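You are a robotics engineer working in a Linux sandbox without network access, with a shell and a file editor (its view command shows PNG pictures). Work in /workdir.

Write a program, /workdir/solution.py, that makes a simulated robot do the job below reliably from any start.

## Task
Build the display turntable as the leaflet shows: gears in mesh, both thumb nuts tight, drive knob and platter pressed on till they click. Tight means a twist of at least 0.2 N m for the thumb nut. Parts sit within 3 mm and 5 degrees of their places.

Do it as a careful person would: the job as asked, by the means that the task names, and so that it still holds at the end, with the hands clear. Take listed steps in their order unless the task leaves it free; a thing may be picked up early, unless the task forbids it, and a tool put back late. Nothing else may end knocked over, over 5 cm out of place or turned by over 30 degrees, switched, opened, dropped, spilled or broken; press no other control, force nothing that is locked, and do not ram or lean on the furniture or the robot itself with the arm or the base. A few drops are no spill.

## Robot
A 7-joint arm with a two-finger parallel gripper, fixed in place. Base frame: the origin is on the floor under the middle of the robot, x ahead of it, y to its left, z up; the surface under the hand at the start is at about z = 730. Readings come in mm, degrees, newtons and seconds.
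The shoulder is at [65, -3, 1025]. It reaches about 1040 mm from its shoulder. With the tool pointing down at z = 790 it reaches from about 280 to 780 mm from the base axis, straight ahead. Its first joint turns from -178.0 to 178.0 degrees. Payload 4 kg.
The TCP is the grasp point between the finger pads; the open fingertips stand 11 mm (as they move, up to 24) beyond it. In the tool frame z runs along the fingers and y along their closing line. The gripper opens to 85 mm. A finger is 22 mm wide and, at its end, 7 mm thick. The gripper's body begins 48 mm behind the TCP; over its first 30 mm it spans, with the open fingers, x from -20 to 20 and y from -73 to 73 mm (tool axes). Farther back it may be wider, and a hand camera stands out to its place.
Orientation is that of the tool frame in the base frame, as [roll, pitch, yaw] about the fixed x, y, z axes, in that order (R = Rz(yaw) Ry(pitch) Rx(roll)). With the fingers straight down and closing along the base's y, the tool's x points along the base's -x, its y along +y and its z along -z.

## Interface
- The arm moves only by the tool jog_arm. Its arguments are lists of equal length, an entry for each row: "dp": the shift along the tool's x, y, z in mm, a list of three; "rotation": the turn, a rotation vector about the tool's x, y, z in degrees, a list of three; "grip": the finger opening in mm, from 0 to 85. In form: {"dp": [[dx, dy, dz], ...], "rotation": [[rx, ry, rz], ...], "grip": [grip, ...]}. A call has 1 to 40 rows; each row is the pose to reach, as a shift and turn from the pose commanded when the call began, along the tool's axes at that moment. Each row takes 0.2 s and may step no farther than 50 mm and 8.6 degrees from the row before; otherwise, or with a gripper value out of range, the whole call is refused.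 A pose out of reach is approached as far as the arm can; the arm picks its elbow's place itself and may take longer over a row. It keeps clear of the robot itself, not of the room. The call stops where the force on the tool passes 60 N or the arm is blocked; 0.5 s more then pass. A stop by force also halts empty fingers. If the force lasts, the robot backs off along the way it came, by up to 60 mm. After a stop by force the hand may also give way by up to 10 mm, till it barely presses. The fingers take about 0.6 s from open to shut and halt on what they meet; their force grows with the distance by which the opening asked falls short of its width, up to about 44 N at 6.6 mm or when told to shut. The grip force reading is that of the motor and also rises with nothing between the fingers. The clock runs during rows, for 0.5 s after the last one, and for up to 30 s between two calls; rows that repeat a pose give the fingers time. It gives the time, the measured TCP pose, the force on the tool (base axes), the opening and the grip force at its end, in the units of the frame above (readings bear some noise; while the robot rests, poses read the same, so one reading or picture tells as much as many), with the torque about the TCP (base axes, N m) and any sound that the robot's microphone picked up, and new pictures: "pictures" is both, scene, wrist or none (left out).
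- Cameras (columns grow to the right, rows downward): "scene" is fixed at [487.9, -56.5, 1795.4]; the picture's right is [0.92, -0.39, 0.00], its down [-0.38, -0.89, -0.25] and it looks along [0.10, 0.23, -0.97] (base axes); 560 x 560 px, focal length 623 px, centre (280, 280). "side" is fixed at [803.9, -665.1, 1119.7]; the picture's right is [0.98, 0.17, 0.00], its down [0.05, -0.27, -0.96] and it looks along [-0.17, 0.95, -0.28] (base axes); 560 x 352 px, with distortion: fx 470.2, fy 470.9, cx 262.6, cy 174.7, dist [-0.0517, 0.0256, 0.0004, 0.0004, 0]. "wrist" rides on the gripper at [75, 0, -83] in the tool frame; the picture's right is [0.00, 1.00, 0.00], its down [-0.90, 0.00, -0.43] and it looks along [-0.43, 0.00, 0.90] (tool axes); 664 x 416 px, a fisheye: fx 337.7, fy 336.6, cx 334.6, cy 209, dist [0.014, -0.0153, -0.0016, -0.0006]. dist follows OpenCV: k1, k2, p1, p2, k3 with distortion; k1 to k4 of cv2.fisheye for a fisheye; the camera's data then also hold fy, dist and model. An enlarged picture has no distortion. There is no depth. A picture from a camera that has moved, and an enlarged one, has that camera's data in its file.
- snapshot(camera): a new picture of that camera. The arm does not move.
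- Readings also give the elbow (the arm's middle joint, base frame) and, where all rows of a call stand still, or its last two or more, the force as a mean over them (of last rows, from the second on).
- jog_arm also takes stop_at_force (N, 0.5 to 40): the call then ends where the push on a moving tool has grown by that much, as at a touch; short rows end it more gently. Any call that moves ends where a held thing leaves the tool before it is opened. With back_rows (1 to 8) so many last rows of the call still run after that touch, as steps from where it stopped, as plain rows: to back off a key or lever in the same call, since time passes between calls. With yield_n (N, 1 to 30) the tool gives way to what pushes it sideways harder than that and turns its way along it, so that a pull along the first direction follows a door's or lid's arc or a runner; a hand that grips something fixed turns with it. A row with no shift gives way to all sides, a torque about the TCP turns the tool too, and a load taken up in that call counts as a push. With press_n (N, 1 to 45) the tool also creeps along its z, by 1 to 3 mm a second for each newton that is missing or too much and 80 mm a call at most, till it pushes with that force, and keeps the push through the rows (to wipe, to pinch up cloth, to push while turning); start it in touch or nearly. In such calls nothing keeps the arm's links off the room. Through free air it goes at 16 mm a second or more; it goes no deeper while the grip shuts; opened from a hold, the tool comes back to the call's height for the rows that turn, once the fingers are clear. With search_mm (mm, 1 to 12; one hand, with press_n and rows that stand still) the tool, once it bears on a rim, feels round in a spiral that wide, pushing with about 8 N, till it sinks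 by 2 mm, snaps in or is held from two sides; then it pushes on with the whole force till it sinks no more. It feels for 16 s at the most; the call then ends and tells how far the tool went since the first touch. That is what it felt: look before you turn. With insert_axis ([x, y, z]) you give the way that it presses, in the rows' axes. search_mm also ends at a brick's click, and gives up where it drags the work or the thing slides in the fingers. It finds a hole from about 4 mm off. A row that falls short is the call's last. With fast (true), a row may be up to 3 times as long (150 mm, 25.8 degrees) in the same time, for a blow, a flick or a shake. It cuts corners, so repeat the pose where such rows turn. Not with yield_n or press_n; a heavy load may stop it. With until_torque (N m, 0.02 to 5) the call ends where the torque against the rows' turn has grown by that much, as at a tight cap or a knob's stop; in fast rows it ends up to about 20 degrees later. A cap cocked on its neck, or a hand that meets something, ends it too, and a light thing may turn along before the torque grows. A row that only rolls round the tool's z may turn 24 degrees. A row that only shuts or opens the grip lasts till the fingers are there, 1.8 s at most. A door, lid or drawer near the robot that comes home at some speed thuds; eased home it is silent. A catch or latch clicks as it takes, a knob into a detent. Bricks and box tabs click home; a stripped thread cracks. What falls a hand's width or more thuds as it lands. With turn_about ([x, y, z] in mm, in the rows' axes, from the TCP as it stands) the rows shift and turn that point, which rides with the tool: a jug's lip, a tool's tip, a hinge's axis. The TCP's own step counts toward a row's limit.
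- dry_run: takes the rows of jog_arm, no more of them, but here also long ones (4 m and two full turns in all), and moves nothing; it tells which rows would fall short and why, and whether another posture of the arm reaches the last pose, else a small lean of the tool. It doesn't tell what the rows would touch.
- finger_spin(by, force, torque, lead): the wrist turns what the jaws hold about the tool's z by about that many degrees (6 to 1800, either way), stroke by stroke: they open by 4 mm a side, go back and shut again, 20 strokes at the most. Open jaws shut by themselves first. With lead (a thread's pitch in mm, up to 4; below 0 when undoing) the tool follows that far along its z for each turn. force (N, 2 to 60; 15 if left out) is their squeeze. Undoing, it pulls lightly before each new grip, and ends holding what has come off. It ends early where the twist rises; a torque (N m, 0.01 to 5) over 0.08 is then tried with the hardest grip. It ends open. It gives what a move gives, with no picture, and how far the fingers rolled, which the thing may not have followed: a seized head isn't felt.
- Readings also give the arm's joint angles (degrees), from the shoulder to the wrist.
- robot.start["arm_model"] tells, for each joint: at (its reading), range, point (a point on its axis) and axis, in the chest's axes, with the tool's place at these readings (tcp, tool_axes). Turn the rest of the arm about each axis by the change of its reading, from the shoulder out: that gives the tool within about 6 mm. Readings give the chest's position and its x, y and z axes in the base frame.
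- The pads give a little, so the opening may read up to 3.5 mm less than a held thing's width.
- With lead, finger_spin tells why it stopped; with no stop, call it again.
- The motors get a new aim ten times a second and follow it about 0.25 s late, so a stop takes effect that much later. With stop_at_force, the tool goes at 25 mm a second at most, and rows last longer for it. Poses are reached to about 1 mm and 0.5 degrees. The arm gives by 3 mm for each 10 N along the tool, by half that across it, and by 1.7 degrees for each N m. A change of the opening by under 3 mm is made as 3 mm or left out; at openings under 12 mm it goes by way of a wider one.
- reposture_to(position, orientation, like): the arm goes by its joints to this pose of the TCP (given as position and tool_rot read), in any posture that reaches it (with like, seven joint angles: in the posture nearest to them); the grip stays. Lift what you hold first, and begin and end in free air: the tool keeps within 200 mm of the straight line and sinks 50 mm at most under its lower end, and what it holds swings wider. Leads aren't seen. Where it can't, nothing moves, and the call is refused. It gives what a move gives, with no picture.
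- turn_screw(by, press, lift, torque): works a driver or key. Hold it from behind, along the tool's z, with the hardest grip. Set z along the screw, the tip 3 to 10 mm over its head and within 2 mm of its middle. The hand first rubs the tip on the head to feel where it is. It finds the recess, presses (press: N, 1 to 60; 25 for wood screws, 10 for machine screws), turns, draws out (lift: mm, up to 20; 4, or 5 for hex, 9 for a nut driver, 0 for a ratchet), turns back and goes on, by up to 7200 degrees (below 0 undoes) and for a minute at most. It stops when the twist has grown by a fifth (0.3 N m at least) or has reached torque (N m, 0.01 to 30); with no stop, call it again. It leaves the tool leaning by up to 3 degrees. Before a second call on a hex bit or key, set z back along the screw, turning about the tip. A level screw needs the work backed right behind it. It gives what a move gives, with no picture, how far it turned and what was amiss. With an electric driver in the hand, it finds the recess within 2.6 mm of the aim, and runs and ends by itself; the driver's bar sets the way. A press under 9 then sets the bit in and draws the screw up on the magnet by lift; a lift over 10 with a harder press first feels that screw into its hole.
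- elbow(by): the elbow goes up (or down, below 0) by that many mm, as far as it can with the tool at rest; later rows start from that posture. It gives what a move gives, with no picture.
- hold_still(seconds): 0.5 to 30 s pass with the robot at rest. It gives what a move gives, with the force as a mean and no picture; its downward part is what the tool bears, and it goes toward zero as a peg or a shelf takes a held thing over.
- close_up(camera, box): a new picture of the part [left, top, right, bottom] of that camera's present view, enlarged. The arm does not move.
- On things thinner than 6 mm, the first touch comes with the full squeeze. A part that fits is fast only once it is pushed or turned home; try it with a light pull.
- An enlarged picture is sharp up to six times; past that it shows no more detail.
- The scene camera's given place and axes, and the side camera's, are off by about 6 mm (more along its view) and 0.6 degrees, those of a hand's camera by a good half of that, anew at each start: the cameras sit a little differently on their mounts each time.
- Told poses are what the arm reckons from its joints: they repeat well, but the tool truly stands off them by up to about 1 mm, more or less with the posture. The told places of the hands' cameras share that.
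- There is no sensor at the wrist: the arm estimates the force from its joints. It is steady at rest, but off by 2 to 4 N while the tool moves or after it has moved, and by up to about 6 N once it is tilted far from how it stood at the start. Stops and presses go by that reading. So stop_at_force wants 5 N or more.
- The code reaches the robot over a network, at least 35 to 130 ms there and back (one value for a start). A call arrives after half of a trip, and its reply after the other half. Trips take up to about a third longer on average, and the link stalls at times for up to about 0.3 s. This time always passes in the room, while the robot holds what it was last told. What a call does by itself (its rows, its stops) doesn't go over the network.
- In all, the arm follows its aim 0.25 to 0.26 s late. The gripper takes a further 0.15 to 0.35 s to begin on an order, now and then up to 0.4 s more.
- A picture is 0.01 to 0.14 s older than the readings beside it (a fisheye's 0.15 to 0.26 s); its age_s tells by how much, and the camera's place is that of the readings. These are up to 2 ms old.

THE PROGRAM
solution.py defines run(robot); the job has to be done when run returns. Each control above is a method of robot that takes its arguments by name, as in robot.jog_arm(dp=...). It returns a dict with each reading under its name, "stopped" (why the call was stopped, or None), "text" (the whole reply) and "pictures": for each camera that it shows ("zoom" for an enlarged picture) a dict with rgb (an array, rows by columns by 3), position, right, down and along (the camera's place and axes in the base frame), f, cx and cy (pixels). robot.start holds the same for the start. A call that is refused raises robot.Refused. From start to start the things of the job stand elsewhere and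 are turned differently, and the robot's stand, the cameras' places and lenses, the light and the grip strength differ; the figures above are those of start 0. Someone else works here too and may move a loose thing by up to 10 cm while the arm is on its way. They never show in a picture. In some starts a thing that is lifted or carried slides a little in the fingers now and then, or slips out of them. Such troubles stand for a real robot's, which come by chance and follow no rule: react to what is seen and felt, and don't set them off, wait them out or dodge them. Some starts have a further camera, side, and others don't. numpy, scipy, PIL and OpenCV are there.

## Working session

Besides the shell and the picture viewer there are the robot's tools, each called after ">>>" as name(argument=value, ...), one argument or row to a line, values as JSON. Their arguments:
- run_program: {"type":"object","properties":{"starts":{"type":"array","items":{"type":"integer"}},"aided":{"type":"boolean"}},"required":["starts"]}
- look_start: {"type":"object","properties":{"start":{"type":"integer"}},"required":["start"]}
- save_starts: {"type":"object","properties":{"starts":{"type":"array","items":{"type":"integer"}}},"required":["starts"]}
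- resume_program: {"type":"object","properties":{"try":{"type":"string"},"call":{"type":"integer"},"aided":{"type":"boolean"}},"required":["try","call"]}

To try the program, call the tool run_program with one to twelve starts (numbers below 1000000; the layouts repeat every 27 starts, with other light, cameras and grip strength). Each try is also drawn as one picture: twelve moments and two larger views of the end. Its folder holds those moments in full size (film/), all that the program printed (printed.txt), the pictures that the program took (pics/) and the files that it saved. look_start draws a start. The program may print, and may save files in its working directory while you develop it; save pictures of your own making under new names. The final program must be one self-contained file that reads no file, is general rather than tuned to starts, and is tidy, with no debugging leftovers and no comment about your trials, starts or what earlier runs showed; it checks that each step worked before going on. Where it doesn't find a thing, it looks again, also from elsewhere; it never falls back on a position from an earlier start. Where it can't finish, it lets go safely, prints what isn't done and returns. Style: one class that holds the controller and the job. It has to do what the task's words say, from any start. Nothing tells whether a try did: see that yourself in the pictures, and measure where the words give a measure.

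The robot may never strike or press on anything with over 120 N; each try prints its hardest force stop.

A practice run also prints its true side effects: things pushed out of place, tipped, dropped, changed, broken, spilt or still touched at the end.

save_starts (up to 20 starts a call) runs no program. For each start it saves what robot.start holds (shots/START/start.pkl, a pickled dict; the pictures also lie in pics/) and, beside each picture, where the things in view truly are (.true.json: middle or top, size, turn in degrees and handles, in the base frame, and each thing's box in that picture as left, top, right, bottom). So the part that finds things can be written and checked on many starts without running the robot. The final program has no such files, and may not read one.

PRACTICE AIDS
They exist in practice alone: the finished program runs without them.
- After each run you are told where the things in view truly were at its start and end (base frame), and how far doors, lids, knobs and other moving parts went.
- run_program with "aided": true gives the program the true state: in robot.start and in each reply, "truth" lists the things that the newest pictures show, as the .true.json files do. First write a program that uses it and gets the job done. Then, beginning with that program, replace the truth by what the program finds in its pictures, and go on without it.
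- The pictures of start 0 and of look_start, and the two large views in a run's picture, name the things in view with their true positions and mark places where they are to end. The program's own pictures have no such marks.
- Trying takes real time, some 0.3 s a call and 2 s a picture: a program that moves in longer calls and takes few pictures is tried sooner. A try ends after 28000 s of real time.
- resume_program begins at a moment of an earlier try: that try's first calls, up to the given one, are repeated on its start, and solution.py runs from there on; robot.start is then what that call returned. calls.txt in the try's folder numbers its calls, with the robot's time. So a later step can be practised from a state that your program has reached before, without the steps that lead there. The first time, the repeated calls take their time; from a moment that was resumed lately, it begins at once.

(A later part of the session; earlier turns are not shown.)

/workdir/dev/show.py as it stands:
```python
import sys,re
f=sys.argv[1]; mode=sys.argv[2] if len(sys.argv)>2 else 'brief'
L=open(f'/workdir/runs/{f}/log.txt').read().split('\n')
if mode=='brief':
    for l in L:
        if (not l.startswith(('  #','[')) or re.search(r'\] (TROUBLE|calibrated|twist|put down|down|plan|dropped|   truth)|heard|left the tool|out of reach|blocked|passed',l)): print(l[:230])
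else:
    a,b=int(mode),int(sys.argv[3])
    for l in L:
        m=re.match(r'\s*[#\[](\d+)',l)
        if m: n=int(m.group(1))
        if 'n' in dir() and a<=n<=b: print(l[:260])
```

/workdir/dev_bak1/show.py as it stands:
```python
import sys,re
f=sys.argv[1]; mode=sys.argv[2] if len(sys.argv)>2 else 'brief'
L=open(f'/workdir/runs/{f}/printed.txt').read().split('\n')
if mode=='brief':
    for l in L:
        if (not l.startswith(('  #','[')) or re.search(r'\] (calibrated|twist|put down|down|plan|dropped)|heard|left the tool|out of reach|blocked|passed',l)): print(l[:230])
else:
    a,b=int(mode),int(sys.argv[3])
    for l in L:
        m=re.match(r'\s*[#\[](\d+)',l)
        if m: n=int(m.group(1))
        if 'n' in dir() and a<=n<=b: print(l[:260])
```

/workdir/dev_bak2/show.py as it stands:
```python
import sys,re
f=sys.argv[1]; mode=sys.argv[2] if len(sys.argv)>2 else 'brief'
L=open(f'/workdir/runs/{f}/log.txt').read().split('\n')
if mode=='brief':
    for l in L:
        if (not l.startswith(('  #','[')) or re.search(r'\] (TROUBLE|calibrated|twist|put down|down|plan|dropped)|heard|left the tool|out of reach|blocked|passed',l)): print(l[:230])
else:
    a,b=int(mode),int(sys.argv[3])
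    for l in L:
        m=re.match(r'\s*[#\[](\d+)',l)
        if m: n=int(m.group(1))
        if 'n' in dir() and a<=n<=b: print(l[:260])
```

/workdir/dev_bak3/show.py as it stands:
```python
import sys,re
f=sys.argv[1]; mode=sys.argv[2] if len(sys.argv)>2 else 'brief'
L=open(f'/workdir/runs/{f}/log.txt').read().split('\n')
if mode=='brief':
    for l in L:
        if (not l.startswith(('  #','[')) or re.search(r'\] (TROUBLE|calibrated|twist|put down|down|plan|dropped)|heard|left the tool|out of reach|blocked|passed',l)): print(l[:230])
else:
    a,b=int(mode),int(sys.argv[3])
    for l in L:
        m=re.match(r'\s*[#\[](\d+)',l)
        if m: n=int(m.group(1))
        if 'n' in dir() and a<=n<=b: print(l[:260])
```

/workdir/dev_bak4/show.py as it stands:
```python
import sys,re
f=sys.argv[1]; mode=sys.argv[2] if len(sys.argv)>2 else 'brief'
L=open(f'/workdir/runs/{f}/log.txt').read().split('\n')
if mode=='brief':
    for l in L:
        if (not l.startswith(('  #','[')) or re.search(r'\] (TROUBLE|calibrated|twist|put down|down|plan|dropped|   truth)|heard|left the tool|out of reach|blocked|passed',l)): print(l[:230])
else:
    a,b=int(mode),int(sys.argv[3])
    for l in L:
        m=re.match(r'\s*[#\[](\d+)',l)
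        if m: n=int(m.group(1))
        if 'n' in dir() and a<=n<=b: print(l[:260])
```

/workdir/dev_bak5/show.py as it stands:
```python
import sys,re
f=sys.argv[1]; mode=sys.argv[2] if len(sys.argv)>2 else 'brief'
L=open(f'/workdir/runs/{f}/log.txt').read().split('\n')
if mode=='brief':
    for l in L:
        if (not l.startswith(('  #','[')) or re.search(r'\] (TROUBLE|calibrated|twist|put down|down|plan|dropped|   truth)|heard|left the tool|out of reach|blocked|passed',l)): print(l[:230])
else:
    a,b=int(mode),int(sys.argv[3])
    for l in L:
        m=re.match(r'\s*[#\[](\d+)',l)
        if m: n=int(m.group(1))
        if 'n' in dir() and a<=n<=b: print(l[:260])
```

>>> run_program(
  starts=[45,46,44,43,42,41,40,39,38,37,36,35],
)

```text
start 45: the program ran to its end; ended at 1212 s after 440 calls; force stops 0; side effects: none; picture: runs/032_start45/film.png
truly, at the start (base frame, mm): turntable base middle [587.0, 412.0, 760.0], turned -45.0 degrees; red gear middle [393.0, 432.0, 754.0], turned 133.0 degrees; yellow gear middle [415.0, 504.0, 742.0], turned 38.0 degrees; white gear middle [401.0, 624.0, 754.0], turned 3.0 degrees; bridge bar middle [537.0, 300.0, 736.0], turned 116.0 degrees; spacer middle [552.0, 703.0, 743.0], turned -110.0 degrees; spacer middle [389.0, 362.0, 743.0], turned 64.0 degrees; model mount middle [1004.0, 295.0, 765.0], turned -100.0 degrees; thumb nut middle [606.0, 136.0, 738.0], turned -101.0 degrees; thumb nut middle [674.0, 105.0, 738.0], turned -52.0 degrees; drive knob middle [723.0, 57.0, 742.0], turned -76.0 degrees; platter middle [757.0, 189.0, 743.0], turned -28.0 degrees; yellow lead middle [227.0, 658.0, 732.0]; yellow plug middle [328.0, 731.0, 736.0], turned -45.0 degrees; blue lead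 middle [152.0, 732.0, 732.0]; yellow plug middle [299.0, 759.0, 736.0], turned -45.0 degrees
truly, at the end (base frame, mm): turntable base middle [587.0, 412.0, 760.0], turned -46.0 degrees; red gear middle [547.0, 453.0, 768.0], turned -169.0 degrees; yellow gear middle [572.0, 428.0, 756.0], turned -32.0 degrees; white gear middle [607.0, 392.0, 768.0], turned -16.0 degrees; bridge bar middle [586.0, 412.0, 771.0], turned -46.0 degrees; spacer middle [659.0, 339.0, 755.0], turned -24.0 degrees; spacer middle [515.0, 486.0, 755.0], turned 18.0 degrees; model mount middle [1004.0, 295.0, 765.0], turned -100.0 degrees; thumb nut middle [515.0, 486.0, 782.0], turned -98.0 degrees; thumb nut middle [659.0, 339.0, 782.0], turned -50.0 degrees; drive knob middle [547.0, 453.0, 788.0], turned -82.0 degrees; platter middle [607.0, 392.0, 789.0], turned 3.0 degrees; leaflet middle [776.0, 484.0, 865.0], turned -46.0 degrees
the yellow gear has slipped out of the fingers; trying again
the spacer has slipped out of the fingers; trying again
there is no way to get at the model mount; trying again
there is no way to get at the model mount; trying again
there is no way to get at the model mount; trying again
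there is no way to get at the model mount; trying again
there is no way to get at the model mount; trying again
there is no way to get at the model mount; trying again
there is no way to get at the model mount; trying again
Stopped: giving up on the model mount.
Not done: model mount

start 46: the program ran to its end; ended at 964 s after 353 calls; force stops 0; side effects: none; picture: runs/032_start46/film.png
truly, at the start (base frame, mm): turntable base middle [557.0, 427.0, 760.0], turned -35.0 degrees; red gear middle [254.0, 545.0, 754.0], turned 170.0 degrees; yellow gear middle [434.0, 612.0, 742.0], turned -130.0 degrees; white gear middle [345.0, 592.0, 754.0], turned 39.0 degrees; bridge bar middle [478.0, 336.0, 736.0], turned -49.0 degrees; spacer middle [471.0, 252.0, 743.0], turned -153.0 degrees; spacer middle [404.0, 536.0, 743.0], turned 82.0 degrees; model mount middle [889.0, 331.0, 765.0], turned 3.0 degrees; thumb nut middle [604.0, 168.0, 738.0], turned -98.0 degrees; thumb nut middle [830.0, 315.0, 738.0], turned 40.0 degrees; drive knob middle [668.0, 143.0, 742.0], turned 11.0 degrees; platter middle [723.0, 242.0, 743.0], turned -31.0 degrees
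truly, at the end (base frame, mm): turntable base middle [557.0, 427.0, 760.0], turned -35.0 degrees; red gear middle [510.0, 460.0, 768.0], turned 66.0 degrees; yellow gear middle [539.0, 439.0, 756.0], turned -76.0 degrees; white gear middle [580.0, 410.0, 768.0], turned 30.0 degrees; bridge bar middle [556.0, 427.0, 771.0], turned -35.0 degrees; spacer middle [472.0, 486.0, 755.0], turned -176.0 degrees; spacer middle [641.0, 368.0, 755.0], turned 76.0 degrees; model mount middle [581.0, 411.0, 817.0], turned 37.0 degrees; thumb nut middle [472.0, 486.0, 782.0], turned -85.0 degrees; thumb nut middle [641.0, 368.0, 782.0], turned -26.0 degrees; drive knob middle [510.0, 460.0, 788.0], turned 8.0 degrees; platter middle [580.0, 410.0, 789.0], turned 4.0 degrees; leaflet middle [709.0, 540.0, 865.0], turned -45.0 degrees
The turntable is built.

start 44: the program ran to its end; ended at 1033 s after 406 calls; force stops 0; side effects: none; picture: runs/032_start44/film.png
truly, at the start (base frame, mm): turntable base middle [643.0, 283.0, 760.0], turned -45.0 degrees; red gear middle [457.0, 344.0, 754.0], turned 158.0 degrees; yellow gear middle [433.0, 567.0, 741.0], turned -96.0 degrees; white gear middle [346.0, 377.0, 754.0], turned 156.0 degrees; bridge bar middle [562.0, 196.0, 736.0], turned -47.0 degrees; spacer middle [473.0, 404.0, 743.0], turned 177.0 degrees; spacer middle [515.0, 434.0, 743.0], turned 89.0 degrees; model mount middle [708.0, 98.0, 765.0], turned 23.0 degrees; thumb nut middle [546.0, 139.0, 738.0], turned 113.0 degrees; thumb nut middle [729.0, -15.0, 738.0], turned 92.0 degrees; drive knob middle [799.0, -49.0, 742.0], turned -48.0 degrees; platter middle [831.0, 65.0, 743.0], turned -150.0 degrees; leaflet middle [762.0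, 421.0, 865.0], turned -47.0 degrees
truly, at the end (base frame, mm): turntable base middle [644.0, 283.0, 760.0], turned -45.0 degrees; red gear middle [603.0, 323.0, 768.0], turned -108.0 degrees; yellow gear middle [629.0, 298.0, 756.0], turned -99.0 degrees; white gear middle [664.0, 262.0, 768.0], turned 148.0 degrees; bridge bar middle [643.0, 282.0, 771.0], turned -45.0 degrees; spacer middle [571.0, 355.0, 755.0], turned 131.0 degrees; spacer middle [717.0, 210.0, 755.0], turned 91.0 degrees; model mount middle [664.0, 262.0, 817.0], turned 59.0 degrees; thumb nut middle [571.0, 356.0, 782.0], turned 132.0 degrees; thumb nut middle [716.0, 210.0, 782.0], turned 112.0 degrees; drive knob middle [603.0, 323.0, 788.0], turned -34.0 degrees; platter middle [664.0, 262.0, 789.0], turned -102.0 degrees; leaflet middle [762.0, 421.0, 865.0], turned -47.0 degrees
the bridge bar has slipped out of the fingers; trying again
the platter has slipped out of the fingers; trying again
the platter has slipped out of the fingers; trying again
The turntable is built.

start 43: the program ran to its end; ended at 1034 s after 399 calls; force stops 0; side effects: none; picture: runs/032_start43/film.png
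truly, at the start (base frame, mm): turntable base middle [604.0, 336.0, 760.0], turned -39.0 degrees; red gear middle [272.0, 453.0, 754.0], turned -47.0 degrees; yellow gear middle [329.0, 590.0, 742.0], turned -39.0 degrees; white gear middle [367.0, 468.0, 754.0], turned 156.0 degrees; bridge bar middle [505.0, 258.0, 736.0], turned -58.0 degrees; spacer middle [518.0, 636.0, 743.0], turned 22.0 degrees; spacer middle [311.0, 376.0, 743.0], turned 138.0 degrees; model mount middle [904.0, 279.0, 765.0], turned -177.0 degrees; thumb nut middle [610.0, 97.0, 738.0], turned 100.0 degrees; thumb nut middle [682.0, 181.0, 738.0], turned -52.0 degrees; drive knob middle [634.0, 154.0, 742.0], turned -111.0 degrees; platter middle [816.0, 123.0, 743.0], turned 80.0 degrees
truly, at the end (base frame, mm): turntable base middle [604.0, 336.0, 760.0], turned -39.0 degrees; red gear middle [560.0, 372.0, 768.0], turned -137.0 degrees; yellow gear middle [588.0, 349.0, 756.0], turned -1.0 degrees; white gear middle [627.0, 318.0, 768.0], turned 151.0 degrees; bridge bar middle [604.0, 336.0, 771.0], turned -39.0 degrees; spacer middle [684.0, 271.0, 755.0], turned 109.0 degrees; spacer middle [525.0, 401.0, 755.0], turned -15.0 degrees; model mount middle [627.0, 318.0, 817.0], turned 127.0 degrees; thumb nut middle [524.0, 401.0, 782.0], turned 92.0 degrees; thumb nut middle [684.0, 271.0, 782.0], turned -76.0 degrees; drive knob middle [560.0, 372.0, 788.0], turned -120.0 degrees; platter middle [627.0, 318.0, 789.0], turned 128.0 degrees; leaflet middle [713.0, 478.0, 865.0], turned -44.0 degrees
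the spacer has slipped out of the fingers; trying again
the platter has slipped out of the fingers; trying again
The turntable is built.

start 42: the program ran to its end; ended at 903 s after 325 calls; force stops 0; side effects: none; picture: runs/032_start42/film.png
truly, at the start (base frame, mm): turntable base middle [543.0, 359.0, 760.0], turned -50.0 degrees; red gear middle [207.0, 482.0, 753.0], turned -134.0 degrees; yellow gear middle [337.0, 513.0, 742.0], turned 82.0 degrees; white gear middle [327.0, 361.0, 754.0], turned -82.0 degrees; bridge bar middle [491.0, 272.0, 736.0], turned -45.0 degrees; spacer middle [390.0, 305.0, 743.0], turned 17.0 degrees; spacer middle [381.0, 554.0, 743.0], turned 32.0 degrees; model mount middle [735.0, 174.0, 765.0], turned 30.0 degrees; thumb nut middle [682.0, 101.0, 738.0], turned -74.0 degrees; thumb nut middle [766.0, 100.0, 738.0], turned -154.0 degrees; drive knob middle [587.0, 124.0, 742.0], turned 116.0 degrees; platter middle [884.0, 180.0, 743.0], turned 135.0 degrees
truly, at the end (base frame, mm): turntable base middle [543.0, 359.0, 760.0], turned -50.0 degrees; red gear middle [506.0, 403.0, 768.0], turned -85.0 degrees; yellow gear middle [529.0, 376.0, 756.0], turned 54.0 degrees; white gear middle [561.0, 337.0, 768.0], turned -98.0 degrees; bridge bar middle [543.0, 359.0, 771.0], turned -50.0 degrees; spacer middle [477.0, 438.0, 755.0], turned -30.0 degrees; spacer middle [609.0, 280.0, 755.0], turned 14.0 degrees; model mount middle [561.0, 336.0, 817.0], turned 56.0 degrees; thumb nut middle [477.0, 438.0, 782.0], turned -68.0 degrees; thumb nut middle [609.0, 280.0, 782.0], turned -145.0 degrees; drive knob middle [506.0, 403.0, 788.0], turned 98.0 degrees; platter middle [561.0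, 337.0, 789.0], turned 162.0 degrees; leaflet middle [712.0, 467.0, 865.0], turned -44.0 degrees
The turntable is built.

start 41: the program ran to its end; ended at 923 s after 342 calls; force stops 0; side effects: none; picture: runs/032_start41/film.png
truly, at the start (base frame, mm): turntable base middle [520.0, 315.0, 760.0], turned -55.0 degrees; red gear middle [304.0, 334.0, 754.0], turned 136.0 degrees; yellow gear middle [349.0, 252.0, 742.0], turned -84.0 degrees; white gear middle [315.0, 426.0, 754.0], turned 58.0 degrees; bridge bar middle [456.0, 237.0, 736.0], turned -45.0 degrees; spacer middle [385.0, 510.0, 743.0], turned 112.0 degrees; spacer middle [207.0, 463.0, 743.0], turned -164.0 degrees; model mount middle [629.0, -3.0, 765.0], turned -91.0 degrees; thumb nut middle [636.0, 151.0, 738.0], turned -37.0 degrees; thumb nut middle [463.0, 154.0, 738.0], turned -58.0 degrees; drive knob middle [844.0, 228.0, 742.0], turned 101.0 degrees; platter middle [767.0, 128.0, 743.0], turned -111.0 degrees; leaflet middle [654.0, 441.0, 865.0], turned -44.0 degrees
truly, at the end (base frame, mm): turntable base middle [520.0, 315.0, 760.0], turned -55.0 degrees; red gear middle [487.0, 362.0, 768.0], turned 37.0 degrees; yellow gear middle [508.0, 333.0, 756.0], turned -68.0 degrees; white gear middle [537.0, 291.0, 768.0], turned 35.0 degrees; bridge bar middle [520.0, 315.0, 771.0], turned -55.0 degrees; spacer middle [580.0, 231.0, 755.0], turned 90.0 degrees; spacer middle [461.0, 400.0, 755.0], turned 112.0 degrees; model mount middle [537.0, 291.0, 817.0], turned -56.0 degrees; thumb nut middle [579.0, 231.0, 782.0], turned -43.0 degrees; thumb nut middle [461.0, 400.0, 782.0], turned -69.0 degrees; drive knob middle [487.0, 362.0, 788.0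], turned 29.0 degrees; platter middle [537.0, 291.0, 789.0], turned -86.0 degrees; leaflet middle [654.0, 441.0, 865.0], turned -44.0 degrees
The turntable is built.

start 40: the program ran to its end; ended at 1924 s after 461 calls; force stops 0; side effects: none; picture: runs/032_start40/film.png
truly, at the start (base frame, mm): turntable base middle [471.0, 437.0, 760.0], turned -50.0 degrees; red gear middle [346.0, 624.0, 754.0], turned 75.0 degrees; yellow gear middle [343.0, 332.0, 742.0], turned -137.0 degrees; white gear middle [257.0, 543.0, 754.0], turned 151.0 degrees; bridge bar middle [417.0, 352.0, 736.0], turned -40.0 degrees; spacer middle [316.0, 673.0, 743.0], turned 100.0 degrees; spacer middle [395.0, 585.0, 743.0], turned -139.0 degrees; model mount middle [604.0, 129.0, 765.0], turned 160.0 degrees; thumb nut middle [577.0, 295.0, 738.0], turned 83.0 degrees; thumb nut middle [528.0, 245.0, 738.0], turned 106.0 degrees; drive knob middle [631.0, 327.0, 742.0], turned -76.0 degrees; platter middle [713.0, 206.0, 743.0], turned 122.0 degrees; yellow lead middle [121.0, 694.0, 732.0]; blue lead middle [46.0, 768.0, 732.0]; yellow plug middle [221.0, 766.0, 736.0], turned -45.0 degrees
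truly, at the end (base frame, mm): turntable base middle [471.0, 437.0, 760.0], turned -50.0 degrees; red gear middle [435.0, 481.0, 768.0], turned -39.0 degrees; yellow gear middle [457.0, 453.0, 756.0], turned -91.0 degrees; white gear middle [490.0, 415.0, 768.0], turned 120.0 degrees; bridge bar middle [471.0, 436.0, 771.0], turned -50.0 degrees; spacer middle [538.0, 358.0, 755.0], turned 69.0 degrees; spacer middle [405.0, 515.0, 755.0], turned 108.0 degrees; model mount middle [604.0, 129.0, 765.0], turned 160.0 degrees; thumb nut middle [577.0, 295.0, 738.0], turned 83.0 degrees; thumb nut middle [528.0, 245.0, 738.0], turned 106.0 degrees; drive knob middle [631.0, 327.0, 742.0], turned -76.0 degrees; platter middle [713.0, 206.0, 743.0], turned 122.0 degrees; leaflet middle [640.0, 544.0, 865.0], turned -45.0 degrees
the bridge bar does not sit in its place; trying again
Stopped: the bridge bar is not to be found.
Not done: bridge bar, thumb nut, thumb nut, drive knob, platter, model mount

start 39: the program ran to its end; ended at 880 s after 320 calls; force stops 0; side effects: none; picture: runs/032_start39/film.png
truly, at the start (base frame, mm): turntable base middle [565.0, 283.0, 760.0], turned -35.0 degrees; red gear middle [288.0, 368.0, 754.0], turned -134.0 degrees; yellow gear middle [340.0, 440.0, 742.0], turned 150.0 degrees; white gear middle [461.0, 570.0, 754.0], turned 92.0 degrees; bridge bar middle [468.0, 215.0, 736.0], turned -46.0 degrees; spacer middle [413.0, 195.0, 743.0], turned 129.0 degrees; spacer middle [348.0, 356.0, 743.0], turned 2.0 degrees; model mount middle [690.0, 27.0, 765.0], turned -9.0 degrees; thumb nut middle [667.0, -52.0, 738.0], turned 59.0 degrees; thumb nut middle [470.0, 99.0, 738.0], turned 30.0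 degrees; drive knob middle [598.0, 85.0, 742.0], turned 102.0 degrees; platter middle [744.0, 125.0, 743.0], turned -39.0 degrees; leaflet middle [710.0, 407.0, 865.0], turned -45.0 degrees
truly, at the end (base frame, mm): turntable base middle [565.0, 283.0, 760.0], turned -35.0 degrees; red gear middle [518.0, 316.0, 768.0], turned 154.0 degrees; yellow gear middle [547.0, 296.0, 756.0], turned 81.0 degrees; white gear middle [589.0, 267.0, 768.0], turned 89.0 degrees; bridge bar middle [565.0, 284.0, 771.0], turned -35.0 degrees; spacer middle [481.0, 342.0, 755.0], turned 111.0 degrees; spacer middle [650.0, 225.0, 755.0], turned 5.0 degrees; model mount middle [589.0, 267.0, 817.0], turned 43.0 degrees; thumb nut middle [650.0, 225.0, 782.0], turned 98.0 degrees; thumb nut middle [481.0, 342.0, 782.0], turned 10.0 degrees; drive knob middle [518.0, 316.0, 788.0], turned 103.0 degrees; platter middle [589.0, 267.0, 789.0], turned 4.0 degrees; leaflet middle [710.0, 407.0, 865.0], turned -45.0 degrees
The turntable is built.

start 38: the program ran to its end; ended at 947 s after 345 calls; force stops 0; side effects: none; picture: runs/032_start38/film.png
truly, at the start (base frame, mm): turntable base middle [502.0, 348.0, 760.0], turned -49.0 degrees; red gear middle [327.0, 634.0, 754.0], turned -40.0 degrees; yellow gear middle [187.0, 437.0, 742.0], turned -11.0 degrees; white gear middle [289.0, 461.0, 754.0], turned 158.0 degrees; bridge bar middle [458.0, 224.0, 736.0], turned -40.0 degrees; spacer middle [359.0, 428.0, 743.0], turned -55.0 degrees; spacer middle [257.0, 556.0, 743.0], turned 109.0 degrees; model mount middle [816.0, 317.0, 765.0], turned 51.0 degrees; thumb nut middle [551.0, 96.0, 738.0], turned 79.0 degrees; thumb nut middle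 [617.0, 187.0, 738.0], turned -99.0 degrees; drive knob middle [881.0, 263.0, 742.0], turned -114.0 degrees; platter middle [737.0, 102.0, 743.0], turned 117.0 degrees; leaflet middle [599.0, 505.0, 865.0], turned -42.0 degrees; yellow lead middle [120.0, 623.0, 732.0]
truly, at the end (base frame, mm): turntable base middle [502.0, 348.0, 760.0], turned -49.0 degrees; red gear middle [465.0, 391.0, 768.0], turned -129.0 degrees; yellow gear middle [488.0, 364.0, 756.0], turned 22.0 degrees; white gear middle [521.0, 326.0, 768.0], turned 135.0 degrees; bridge bar middle [502.0, 347.0, 771.0], turned -49.0 degrees; spacer middle [435.0, 426.0, 755.0], turned -55.0 degrees; spacer middle [570.0, 270.0, 755.0], turned 79.0 degrees; model mount middle [522.0, 326.0, 817.0], turned 24.0 degrees; thumb nut middle [435.0, 426.0, 782.0], turned 82.0 degrees; thumb nut middle [570.0, 270.0, 782.0], turned -99.0 degrees; drive knob middle [465.0, 391.0, 788.0], turned -122.0 degrees; platter middle [521.0, 326.0, 789.0], turned 149.0 degrees; leaflet middle [599.0, 505.0, 865.0], turned -42.0 degrees
the bridge bar does not sit in its place; trying again
The turntable is built.

start 37: the program ran to its end; ended at 951 s after 344 calls; force stops 0; side effects: none; picture: runs/032_start37/film.png
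truly, at the start (base frame, mm): turntable base middle [540.0, 268.0, 760.0], turned 135.0 degrees; red gear middle [434.0, 621.0, 754.0], turned -60.0 degrees; yellow gear middle [391.0, 209.0, 742.0], turned -151.0 degrees; white gear middle [359.0, 390.0, 754.0], turned 73.0 degrees; bridge bar middle [492.0, 205.0, 736.0], turned -44.0 degrees; spacer middle [253.0, 313.0, 741.0], turned 171.0 degrees; spacer middle [375.0, 573.0, 743.0], turned -16.0 degrees; model mount middle [727.0, 17.0, 765.0], turned -40.0 degrees; thumb nut middle [642.0, -31.0, 738.0], turned 97.0 degrees; thumb nut middle [650.0, 89.0, 738.0], turned -81.0 degrees; drive knob middle [613.0, 34.0, 742.0], turned 72.0 degrees; platter middle [762.0, 129.0, 743.0], turned -48.0 degrees; yellow lead middle [191.0, 552.0, 732.0]; blue lead middle [117.0, 626.0, 732.0]; yellow plug middle [292.0, 625.0, 736.0], turned -45.0 degrees; yellow plug middle [264.0, 653.0, 736.0], turned -45.0 degrees
truly, at the end (base frame, mm): turntable base middle [540.0, 268.0, 760.0], turned 135.0 degrees; red gear middle [580.0, 227.0, 768.0], turned 176.0 degrees; yellow gear middle [555.0, 252.0, 756.0], turned 137.0 degrees; white gear middle [520.0, 288.0, 768.0], turned 65.0 degrees; bridge bar middle [540.0, 268.0, 771.0], turned 135.0 degrees; spacer middle [613.0, 195.0, 755.0], turned 112.0 degrees; spacer middle [468.0, 341.0, 755.0], turned 22.0 degrees; model mount middle [520.0, 289.0, 817.0], turned 3.0 degrees; thumb nut middle [612.0, 195.0, 782.0], turned 120.0 degrees; thumb nut middle [468.0, 341.0, 782.0], turned -71.0 degrees; drive knob middle [580.0, 227.0, 788.0], turned 67.0 degrees; platter middle [520.0, 288.0, 789.0], turned -15.0 degrees; leaflet middle [636.0, 420.0, 865.0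], turned -46.0 degrees
the fingers have met something at the bridge bar; trying again
The turntable is built.

start 36: the program ran to its end; ended at 1002 s after 367 calls; force stops 0; side effects: none; picture: runs/032_start36/film.png
truly, at the start (base frame, mm): turntable base middle [616.0, 44.0, 760.0], turned -89.0 degrees; red gear middle [646.0, 374.0, 754.0], turned 159.0 degrees; yellow gear middle [640.0, 272.0, 742.0], turned 116.0 degrees; white gear middle [502.0, 261.0, 754.0], turned -60.0 degrees; bridge bar middle [500.0, 54.0, 736.0], turned 101.0 degrees; spacer middle [461.0, 339.0, 743.0], turned 21.0 degrees; spacer middle [572.0, 388.0, 743.0], turned -104.0 degrees; model mount middle [762.0, -290.0, 765.0], turned 66.0 degrees; thumb nut middle [706.0, -223.0, 738.0], turned 49.0 degrees; thumb nut middle [662.0, -298.0, 738.0], turned 56.0 degrees; drive knob middle [488.0, -235.0, 742.0], turned -153.0 degrees; platter middle [607.0, -181.0, 743.0], turned -103.0 degrees; leaflet middle [789.0, 45.0, 865.0], turned -90.0 degrees
truly, at the end (base frame, mm): turntable base middle [616.0, 44.0, 760.0], turned -90.0 degrees; red gear middle [616.0, 101.0, 768.0], turned 169.0 degrees; yellow gear middle [616.0, 66.0, 756.0], turned 85.0 degrees; white gear middle [616.0, 16.0, 768.0], turned -91.0 degrees; bridge bar middle [616.0, 45.0, 771.0], turned -90.0 degrees; spacer middle [615.0, 148.0, 755.0], turned -67.0 degrees; spacer middle [617.0, -59.0, 755.0], turned -141.0 degrees; model mount middle [616.0, 16.0, 817.0], turned 89.0 degrees; thumb nut middle [617.0, -59.0, 782.0], turned 7.0 degrees; thumb nut middle [615.0, 147.0, 782.0], turned 177.0 degrees; drive knob middle [616.0, 101.0, 788.0], turned -167.0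 degrees; platter middle [616.0, 16.0, 789.0], turned -80.0 degrees; leaflet middle [789.0, 45.0, 865.0], turned -90.0 degrees
the thumb nut has slipped out of the fingers; trying again
The turntable is built.

start 35: the program ran to its end; ended at 474 s after 237 calls; force stops 0; side effects: none; picture: runs/032_start35/film.png
truly, at the start (base frame, mm): turntable base middle [534.0, 401.0, 760.0], turned -43.0 degrees; red gear middle [434.0, 756.0, 754.0], turned 96.0 degrees; yellow gear middle [266.0, 390.0, 742.0], turned 48.0 degrees; white gear middle [366.0, 551.0, 754.0], turned 135.0 degrees; bridge bar middle [402.0, 367.0, 736.0], turned 121.0 degrees; spacer middle [278.0, 578.0, 743.0], turned -32.0 degrees; spacer middle [239.0, 463.0, 743.0], turned 63.0 degrees; model mount middle [737.0, 264.0, 765.0], turned 54.0 degrees; thumb nut middle [811.0, 389.0, 738.0], turned 177.0 degrees; thumb nut middle [533.0, 213.0, 738.0], turned 33.0 degrees; drive knob middle [648.0, 253.0, 742.0], turned 150.0 degrees; platter middle [709.0, 77.0, 743.0], turned 147.0 degrees; leaflet middle [618.0, 564.0, 865.0], turned -47.0 degrees
truly, at the end (base frame, mm): turntable base middle [534.0, 401.0, 760.0], turned -43.0 degrees; red gear middle [492.0, 440.0, 768.0], turned 19.0 degrees; yellow gear middle [518.0, 416.0, 756.0], turned 103.0 degrees; white gear middle [555.0, 382.0, 768.0], turned 121.0 degrees; bridge bar middle [584.0, 455.0, 747.0], turned -47.0 degrees; spacer middle [609.0, 331.0, 755.0], turned -57.0 degrees; spacer middle [458.0, 471.0, 755.0], turned 23.0 degrees; model mount middle [737.0, 264.0, 765.0], turned 54.0 degrees; thumb nut middle [811.0, 389.0, 738.0], turned 177.0 degrees; thumb nut middle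 [533.0, 213.0, 738.0], turned 33.0 degrees; drive knob middle [648.0, 253.0, 742.0], turned 150.0 degrees; platter middle [709.0, 77.0, 743.0], turned 147.0 degrees; leaflet middle [618.0, 564.0, 865.0], turned -47.0 degrees
the fingers have not closed on the spacer; trying again
the bridge bar has slipped out of the fingers; trying again
there is no free way for the hand; trying again
there is no free way for the hand; trying again
there is no free way for the hand; trying again
there is no free way for the hand; trying again
there is no free way for the hand; trying again
there is no free way for the hand; trying again
Stopped: giving up on the bridge bar.
Not done: bridge bar, thumb nut, thumb nut, drive knob, platter, model mount
```

```bash
cd /workdir; echo == 40; python3 dev/show.py 032_start40 0 400 | grep -v "^  #" | sed -n '/plan bridge/,$p' | head -30 | cut -c1-220; echo == 38;  python3 dev/show.py 032_start38 0 400 | grep -v "^  #" | sed -n '/plan bridge/,$p' | head -20 | cut -c1-220; echo == 35; python3 dev/show.py 032_start35 0 400 | sed -n '/plan bridge/,$p' | head -70 | cut -c1-220
```

```text
== 40
[161] plan bridge bar (417.97 353.79 732.49 | yaw -40.93 tip 0.00 0.00) (417.97 353.79 757.71 | yaw -40.93 tip -0.00 -0.00) 0 17.21 48
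[163] part bridge bar <(417.89 353.27 732.35 | yaw -40.86 tip 0.00 0.00) sup 0.86 n 194> 1.00 0.74
[169] held bridge bar <(419.04 353.76 811.25 | yaw -41.14 tip -0.08 0.07) sup 0.83 n 168> (0.37 -0.51 26.05 | yaw 0.44 tip 0.40 0.10) (0.27 0.01 25.64 | yaw 0.16 tip 0.40 0.10)
[171] held bridge bar <(430.32 403.36 809.86 | yaw -50.30 tip 0.26 -0.31) sup 0.86 n 168> (0.57 -0.60 26.23 | yaw 0.40 tip 0.40 0.10) (0.37 -0.51 26.05 | yaw 0.44 tip 0.40 0.10)
[172] base <(471.71 437.19 731.97 | yaw -50.17 tip 0.00 0.00) sup 0.73 n 511>
[175] held bridge bar <(471.92 437.11 796.07 | yaw -50.36 tip -0.06 0.08) sup 0.81 n 167> (0.48 -0.21 26.13 | yaw 0.46 tip 0.40 0.10) (0.57 -0.60 26.23 | yaw 0.40 tip 0.40 0.10)
[175] hover (0.19 0.10 64.10 | yaw -0.19 tip -0.10 -0.00)
[177] down (-0.08 0.67 43.40 | yaw -0.29 tip -0.10 0.10)
[178] down searched (0.23 -0.51 35.11 | yaw -0.20 tip -0.09 -1.30)
[183] part bridge bar <(471.79 437.63 767.41 | yaw -50.43 tip 0.00 0.00) sup 0.75 n 152> 1.00 0.56
[185] part bridge bar <(471.64 437.98 769.76 | yaw -50.30 tip -0.43 1.30) sup 0.81 n 124> 1.00 0.66
[185] TROUBLE the bridge bar does not sit in its place
[188] part bridge bar <(471.69 437.85 767.55 | yaw -50.26 tip 0.00 0.00) sup 0.80 n 146> 1.00 0.64
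[190] part bridge bar <(471.61 438.42 770.05 | yaw -50.51 tip 0.54 -0.81) sup 0.80 n 128> 1.00 0.64
[193] glance 1 <(471.51 437.43 768.06 | yaw -50.45 tip 1.69 1.27) sup 0.87 n 159> [472.0, 438.0, 773.0] 2.11 1.00
[194] glance 1 <(495.22 143.70 729.85 | yaw 132.88 tip -29.05 -28.31) sup 1.00 n 65> [493.0, 141.0, 733.0] 45.07 0.50
[195] glance 1 <(185.33 491.52 752.26 | yaw -41.83 tip -29.06 -28.66) sup 1.00 n 87> [183.0, 489.0, 755.0] 45.42 0.75
[196] glance 1 <(506.55 431.66 789.65 | yaw -54.18 tip -29.12 -5.71) sup 0.40 n 194> [504.0, 431.0, 794.0] 31.19 0.75
[197] glance 1 <(537.57 101.82 730.81 | yaw -49.97 tip -29.07 -28.45) sup 1.00 n 91> [535.0, 100.0, 734.0] 45.22 0.75
[199] glance 2 <(498.75 159.49 743.67 | yaw 133.14 tip -29.28 -28.68) sup 0.00 n 0> [496.0, 157.0, 747.0] 45.67 0.50
[201] glance 2 <(194.44 469.34 783.79 | yaw -46.13 tip -32.36 14.19) sup 0.00 n 0> [192.0, 470.0, 787.0] 38.08 0.42
[205] glance 1 <(413.14 524.26 761.86 | yaw 119.67 tip -15.98 18.49) sup 0.54 n 194> [412.0, 526.0, 766.0] 25.25 0.54
[206] glance 1 <(488.33 428.64 779.51 | yaw 129.68 tip 44.09 36.59) sup 1.00 n 74> [492.0, 432.0, 780.0] 89.69 0.83
[207] glance 1 <(493.71 421.21 800.44 | yaw 129.44 tip 44.25 36.40) sup 1.00 n 71> [497.0, 424.0, 800.0] 89.51 0.75
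[208] glance 1 <(191.20 426.06 709.32 | yaw 131.98 tip -28.98 -28.29) sup 1.00 n 113> [189.0, 424.0, 713.0] 44.98 1.00
[209] glance 1 <(199.52 475.83 746.00 | yaw 133.78 tip -19.70 -31.39) sup 0.50 n 87> [198.0, 473.0, 749.0] 40.30 1.00
[211] glance 2 <(471.36 438.09 767.93 | yaw 129.58 tip -0.48 0.60) sup 0.55 n 319> [471.0, 438.0, 772.0] 0.77 1.00
[213] glance 2 <(494.48 421.16 769.27 | yaw 129.60 tip -44.15 -36.52) sup 0.00 n 0> [498.0, 424.0, 769.0] 90.52 0.92
[216] glance 1 <(472.07 448.05 770.50 | yaw 129.50 tip -44.15 -36.40) sup 1.00 n 109> [476.0, 451.0, 770.0] 92.99 0.92
[217] glance 1 <(364.00 325.32 762.25 | yaw 134.75 tip 3.24 3.57) sup 0.48 n 155> [364.0, 326.0, 767.0] 4.83 0.46
== 38
[146] plan bridge bar (457.55 223.96 732.65 | yaw -39.84 tip 0.00 0.00) (457.55 223.96 757.87 | yaw -39.84 tip -0.00 -0.00) 0 34.79 48
[148] part bridge bar <(457.62 224.22 732.37 | yaw -39.81 tip 0.00 0.00) sup 1.00 n 194> 1.00 1.00
[154] held bridge bar <(457.79 224.19 812.99 | yaw -39.81 tip 0.00 -0.00) sup 0.99 n 167> (-0.21 -0.03 24.91 | yaw 0.21 tip -0.00 0.10) (-0.03 0.01 24.93 | yaw 0.21 tip 0.00 0.10)
[156] held bridge bar <(460.97 312.33 810.71 | yaw -49.34 tip 0.08 0.07) sup 0.99 n 165> (-0.05 0.01 24.59 | yaw 0.24 tip -0.00 0.10) (-0.21 -0.03 24.91 | yaw 0.21 tip -0.00 0.10)
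[157] base <(501.94 347.97 732.41 | yaw -49.12 tip 0.00 0.00) sup 0.80 n 517>
[160] held bridge bar <(502.02 348.00 796.11 | yaw -48.83 tip -0.07 0.08) sup 0.97 n 167> (-0.17 0.04 24.69 | yaw 0.23 tip -0.00 0.10) (-0.05 0.01 24.59 | yaw 0.24 tip -0.00 0.10)
[160] hover (0.03 0.08 63.70 | yaw 0.29 tip -0.10 -0.00)
[162] down (0.45 0.25 44.00 | yaw 0.09 tip -0.10 -0.00)
[163] down searched (0.34 -0.48 34.90 | yaw -0.11 tip 0.60 0.10)
[168] part bridge bar <(502.09 347.07 767.64 | yaw -49.42 tip 0.00 0.00) sup 0.81 n 143> 1.00 0.65
[170] part bridge bar <(502.38 347.19 769.94 | yaw -49.16 tip -0.32 0.92) sup 0.90 n 126> 1.00 0.82
[170] TROUBLE the bridge bar does not sit in its place
[173] part bridge bar <(502.41 347.41 767.55 | yaw -49.19 tip 0.00 0.00) sup 0.85 n 144> 1.00 0.73
[173] plan thumb nut (550.86 95.72 732.49 | yaw -45.94 tip 0.00 0.00) (550.86 95.72 759.19 | yaw 11.04 tip -0.00 -0.00) 0 39.49 42
[175] part thumb nut <(551.34 96.53 732.49 | yaw -45.94 tip 0.00 0.00) sup 0.91 n 116> 1.00 0.91
[181] held thumb nut <(551.02 97.04 812.39 | yaw -45.94 tip -0.00 -0.00) sup 0.98 n 87> (-0.69 -0.05 27.00 | yaw 56.94 tip -0.20 -0.20) (-0.36 -0.02 27.01 | yaw 56.94 tip -0.20 -0.20)
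[183] held thumb nut <(393.21 389.90 809.65 | yaw -16.14 tip -0.05 0.22) sup 0.95 n 87> (-0.80 0.09 26.95 | yaw 56.94 tip -0.20 -0.20) (-0.69 -0.05 27.00 | yaw 56.94 tip -0.20 -0.20)
[184] base <(502.08 347.77 732.41 | yaw -49.13 tip 0.00 0.00) sup 0.69 n 238>
[187] held thumb nut <(435.20 426.07 796.05 | yaw -16.24 tip -0.16 -0.27) sup 0.98 n 87> (-0.60 0.07 27.15 | yaw 56.94 tip -0.20 -0.20) (-0.80 0.09 26.95 | yaw 56.94 tip -0.20 -0.20)
[187] hover (-102.98 0.67 63.64 | yaw 32.89 tip 0.10 -0.30)
== 35
[182] plan bridge bar (403.42 366.78 732.63 | yaw 120.81 tip 0.00 0.00) (403.42 366.78 757.84 | yaw 120.81 tip -0.00 -0.00) 0 34.34 48
  #183 jog_arm dp=14 grip=48.00 -> [403.3, 367.4, 837.0] F[-0.4, -1.4, 0.4] Tz0.07 w48.3 q[30, 42, -27, 91, 23, 52, 55] t349.7 
[184] part bridge bar <(403.23 366.73 732.31 | yaw 120.78 tip 0.00 0.00) sup 1.00 n 194> 1.00 1.00
  #186 jog_arm dp=3 grip=48.00 -> [402.6, 366.2, 789.7] F[0.5, -1.8, 0.1] Tz0.06 w48.3 q[31, 47, -25, 93, 25, 46, 53] t355.5 
  #187 jog_arm dp=11 grip=48.00 stop_at_force=9 -> [402.8, 366.6, 758.1] F[0.0, -2.2, 0.2] Tz0.17 w48.3 q[32, 50, -24, 94, 27, 42, 52] t358.3 
  #188 jog_arm dp=3 grip=0.00 -> [402.9, 366.7, 758.3] F[0.3, -2.1, 0.3] Tz0.09 w31.9 q[32, 50, -24, 94, 27, 42, 52] t359.9 
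  #189 jog_arm dp=8 grip=0.00 -> [403.4, 366.1, 838.1] F[-0.2, -0.4, -0.2] Tz-0.15 w31.9 q[30, 42, -28, 91, 23, 52, 55] t362.2 
[190] held bridge bar <(403.78 365.76 812.07 | yaw 120.78 tip 0.05 -0.09) sup 1.00 n 152> (-0.62 0.20 26.02 | yaw 0.02 tip -0.20 0.10) (-0.24 0.01 25.99 | yaw 0.02 tip -0.20 0.10)
  #191 jog_arm dp=29 grip=0.00 -> [497.4, 359.6, 836.3] F[-0.7, -1.3, -0.1] Tz0.05 w31.9 q[48, 46, 15, 77, -13, 58, -73] t368.8 
[192] held bridge bar <(496.96 359.92 806.19 | yaw -42.57 tip 0.07 0.07) sup 1.00 n 161> (-0.64 0.07 30.10 | yaw -0.13 tip -0.20 0.10) (-0.62 0.20 26.02 | yaw 0.02 tip -0.20 0.10)
[193] base <(534.32 401.01 732.62 | yaw -42.80 tip 0.00 0.00) sup 0.88 n 495>
  #194 jog_arm dp=3 grip=0.00 -> [534.4, 400.7, 832.4] F[-0.2, -1.0, 0.1] Tz-0.03 w31.9 q[47, 54, 15, 63, -13, 66, -75] t370.7 
  #195 jog_arm dp=4 grip=0.00 -> [534.8, 400.8, 826.5] F[-1.0, -0.5, 0.3] Tz0.04 w0.0 q[47, 54, 15, 63, -13, 65, -75] t371.5 ['stopped in row 2: the held thing left the tool; the commanded pose is ']
[195] TROUBLE the bridge bar has slipped out of the fingers
  #196 jog_arm dp=3 grip=85.00 -> [534.7, 400.7, 826.1] F[-1.1, -0.7, 0.3] Tz0.04 w85.1 q[47, 54, 15, 63, -13, 65, -75] t373.5 
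  #197 jog_arm dp=16 grip=85.00 -> [504.2, 368.2, 821.1] F[0.2, -0.4, -1.2] Tz0.08 w85.1 q[36, 49, -7, 75, 7, 56, 3] t377.4 
[198] part bridge bar <(531.02 402.24 790.76 | yaw -42.76 tip 0.00 0.00) sup 0.48 n 194> 0.71 0.23
  #199 jog_arm dp=12 grip=85.00 -> [543.3, 371.8, 879.2] F[-0.3, -0.2, 0.5] Tz0.02 w85.1 q[28, 51, -22, 62, 18, 70, 59] t380.7 
[200] part bridge bar <(535.36 400.58 774.14 | yaw -42.96 tip 0.00 0.00) sup 0.54 n 167> 0.79 0.29
  #201 jog_arm dp=13 grip=85.00 -> [523.6, 390.8, 912.5] F[0.7, -1.1, 1.9] Tz-0.12 w85.1 q[37, 47, -7, 60, 6, 73, -3] t384.2 
[203] glance 1 <(583.97 454.18 730.27 | yaw 132.82 tip 42.03 38.94) sup 1.00 n 24> [587.0, 457.0, 730.0] 89.96 0.83
[204] glance 1 <(579.40 455.07 765.31 | yaw 132.84 tip 42.01 38.96) sup 1.00 n 24> [583.0, 458.0, 765.0] 89.98 1.00
[205] glance 1 <(589.52 446.88 741.27 | yaw 132.82 tip -42.03 -38.94) sup 1.00 n 24> [593.0, 450.0, 741.0] 90.06 1.00
[206] glance 1 <(613.41 401.03 801.72 | yaw 136.20 tip 39.66 41.35) sup 0.64 n 127> [617.0, 404.0, 802.0] 89.33 0.67
[207] glance 1 <(634.60 385.38 772.60 | yaw -47.02 tip 26.26 37.28) sup 0.59 n 194> [637.0, 388.0, 775.0] 52.74 0.42
  #208 jog_arm dp=11 grip=85.00 -> [582.3, 408.4, 826.0] F[-0.6, -0.6, -0.5] Tz0.11 w85.1 q[26, 58, -19, 56, 8, 63, 37] t419.3 
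[209] glance 2 <(569.00 465.84 748.78 | yaw 132.85 tip -41.74 -38.75) sup 0.99 n 157> [572.0, 469.0, 748.0] 96.27 0.92
[209] plan push bridge bar (569.00 465.84 748.78 | yaw 132.85 tip -41.74 -38.75) (482.50 565.65 785.31 | yaw -47.15 tip 0.00 0.00) [31.0, -33.0, 0.0]
[209] TROUBLE there is no free way for the hand
  #210 jog_arm dp=3 grip=85.00 -> [582.3, 408.4, 826.0] F[-0.6, -0.6, -0.6] Tz0.1 w85.1 q[26, 58, -19, 56, 8, 63, 37] t428.6 
  #211 jog_arm dp=9 grip=85.00 -> [503.9, 368.1, 821.7] F[-0.2, -1.4, 1.6] Tz0.02 w85.1 q[36, 49, -7, 75, 7, 57, 3] t431.0 
[212] part bridge bar <(534.73 399.92 769.14 | yaw -42.96 tip 0.82 2.03) sup 0.61 n 150> 0.88 0.37
  #213 jog_arm dp=12 grip=85.00 -> [543.6, 371.5, 878.7] F[-0.2, -0.7, 1.0] Tz-0.11 w85.1 q[28, 51, -22, 62, 18, 70, 58] t434.3 
[214] part bridge bar <(536.11 400.68 774.10 | yaw -42.84 tip 0.00 0.00) sup 0.49 n 161> 0.71 0.24
[214] plan push bridge bar (569.00 465.84 748.78 | yaw 132.85 tip -41.74 -38.75) (482.50 565.65 785.31 | yaw -47.15 tip 0.00 0.00) [31.0, -33.0, 0.0]
[214] TROUBLE there is no free way for the hand
  #215 jog_arm dp=3 grip=85.00 -> [543.6, 371.6, 878.8] F[-0.2, -0.7, 1.0] Tz-0.12 w85.1 q[28, 51, -22, 62, 18, 70, 58] t436.4 
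  #216 jog_arm dp=12 grip=85.00 -> [503.2, 367.9, 821.6] F[0.2, 0.3, 0.6] Tz0.02 w85.1 q[35, 49, -8, 75, 7, 57, 3] t439.4 
[217] part bridge bar <(534.68 400.87 774.81 | yaw -43.01 tip 0.00 0.00) sup 0.56 n 170> 0.88 0.31
  #218 jog_arm dp=12 grip=85.00 -> [543.5, 371.5, 880.2] F[-0.4, -0.1, 0.1] Tz-0.02 w85.1 q[28, 51, -23, 62, 18, 71, 59] t442.8 
[219] part bridge bar <(535.57 400.79 774.17 | yaw -43.19 tip 0.00 0.00) sup 0.53 n 164> 0.75 0.28
[219] plan push bridge bar (569.00 465.84 748.78 | yaw 132.85 tip -41.74 -38.75) (482.50 565.65 785.31 | yaw -47.15 tip 0.00 0.00) [31.0, -33.0, 0.0]
[219] TROUBLE there is no free way for the hand
  #220 jog_arm dp=3 grip=85.00 -> [543.5, 371.5, 880.1] F[-0.4, -0.1, 0.1] Tz-0.03 w85.1 q[28, 51, -23, 62, 18, 71, 59] t444.8 
  #221 jog_arm dp=12 grip=85.00 -> [503.8, 367.6, 822.2] F[0.3, 0.0, 0.5] Tz-0.01 w85.1 q[35, 48, -8, 75, 7, 56, 3] t447.8 
[222] part bridge bar <(534.08 401.79 774.34 | yaw -42.76 tip 0.00 0.00) sup 0.49 n 158> 0.88 0.24
  #223 jog_arm dp=12 grip=85.00 -> [543.6, 371.8, 879.3] F[-0.8, -0.8, 0.3] Tz-0.07 w85.1 q[28, 51, -23, 62, 19, 71, 58] t451.1 
[224] part bridge bar <(534.55 400.42 772.51 | yaw -43.16 tip 2.12 2.75) sup 0.61 n 162> 0.92 0.37
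[224] plan push bridge bar (569.00 465.84 748.78 | yaw 132.85 tip -41.74 -38.75) (482.50 565.65 785.31 | yaw -47.15 tip 0.00 0.00) [31.0, -33.0, 0.0]
[224] TROUBLE there is no free way for the hand
  #225 jog_arm dp=3 grip=85.00 -> [543.6, 371.8, 879.3] F[-0.8, -0.9, 0.3] Tz-0.07 w85.1 q[28, 51, -23, 62, 19, 71, 58] t453.1 
  #226 jog_arm dp=12 grip=85.00 -> [504.3, 368.2, 821.5] F[-0.7, -0.7, 0.7] Tz0.2 w85.1 q[35, 49, -8, 75, 7, 57, 3] t456.1 
[227] part bridge bar <(531.51 400.41 774.50 | yaw -43.88 tip 0.00 0.00) sup 0.54 n 159> 0.83 0.29
  #228 jog_arm dp=12 grip=85.00 -> [543.7, 371.8, 879.5] F[0.1, -1.7, -0.4] Tz0.04 w85.1 q[28, 51, -23, 61, 19, 71, 58] t459.5 
[229] part bridge bar <(534.56 400.83 768.05 | yaw -42.82 tip 0.00 0.00) sup 0.49 n 162> 0.88 0.24
[229] plan push bridge bar (569.00 465.84 748.78 | yaw 132.85 tip -41.74 -38.75) (482.50 565.65 785.31 | yaw -47.15 tip 0.00 0.00) [31.0, -33.0, 0.0]
[229] TROUBLE there is no free way for the hand
  #230 jog_arm dp=3 grip=85.00 -> [543.6, 371.8, 879.5] F[0.2, -1.7, -0.4] Tz0.05 w85.1 q[28, 51, -23, 61, 19, 71, 58] t461.4 
  #231 jog_arm dp=12 grip=85.00 -> [503.8, 368.6, 821.5] F[-0.5, 0.2, 0.0] Tz-0.11 w85.1 q[35, 49, -8, 75, 7, 57, 3] t464.4 
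[232] part bridge bar <(531.51 402.79 790.70 | yaw -43.25 tip 0.00 0.00) sup 0.50 n 194> 0.75 0.25
  #233 jog_arm dp=12 grip=85.00 -> [543.1, 371.3, 879.5] F[-0.7, -0.7, -0.5] Tz-0.04 w85.1 q[27, 51, -23, 62, 19, 70, 58] t467.8 
[234] part bridge bar <(535.98 400.63 774.28 | yaw -42.79 tip 0.00 0.00) sup 0.54 n 164> 0.88 0.29
[234] plan push bridge bar (569.00 465.84 748.78 | yaw 132.85 tip -41.74 -38.75) (482.50 565.65 785.31 | yaw -47.15 tip 0.00 0.00) [31.0, -33.0, 0.0]
[234] TROUBLE there is no free way for the hand
  #235 jog_arm dp=3 grip=85.00 -> [543.1, 371.3, 879.5] F[-0.7, -0.7, -0.6] Tz-0.04 w85.1 q[27, 51, -23, 62, 19, 70, 58] t469.7 
  #236 jog_arm dp=1 grip=85.00 -> [543.1, 371.3, 879.5] F[-0.7, -0.7, -0.6] Tz-0.04 w85.1 q[27, 51, -23, 62, 19, 70, 58] t470.5 
  #237 jog_arm dp=13 grip=85.00 -> [449.6, 301.4, 932.4] F[-0.3, -1.0, -0.4] Tz0.08 w85.1 q[32, 31, -9, 87, 5, 63, -2] t473.8 
```

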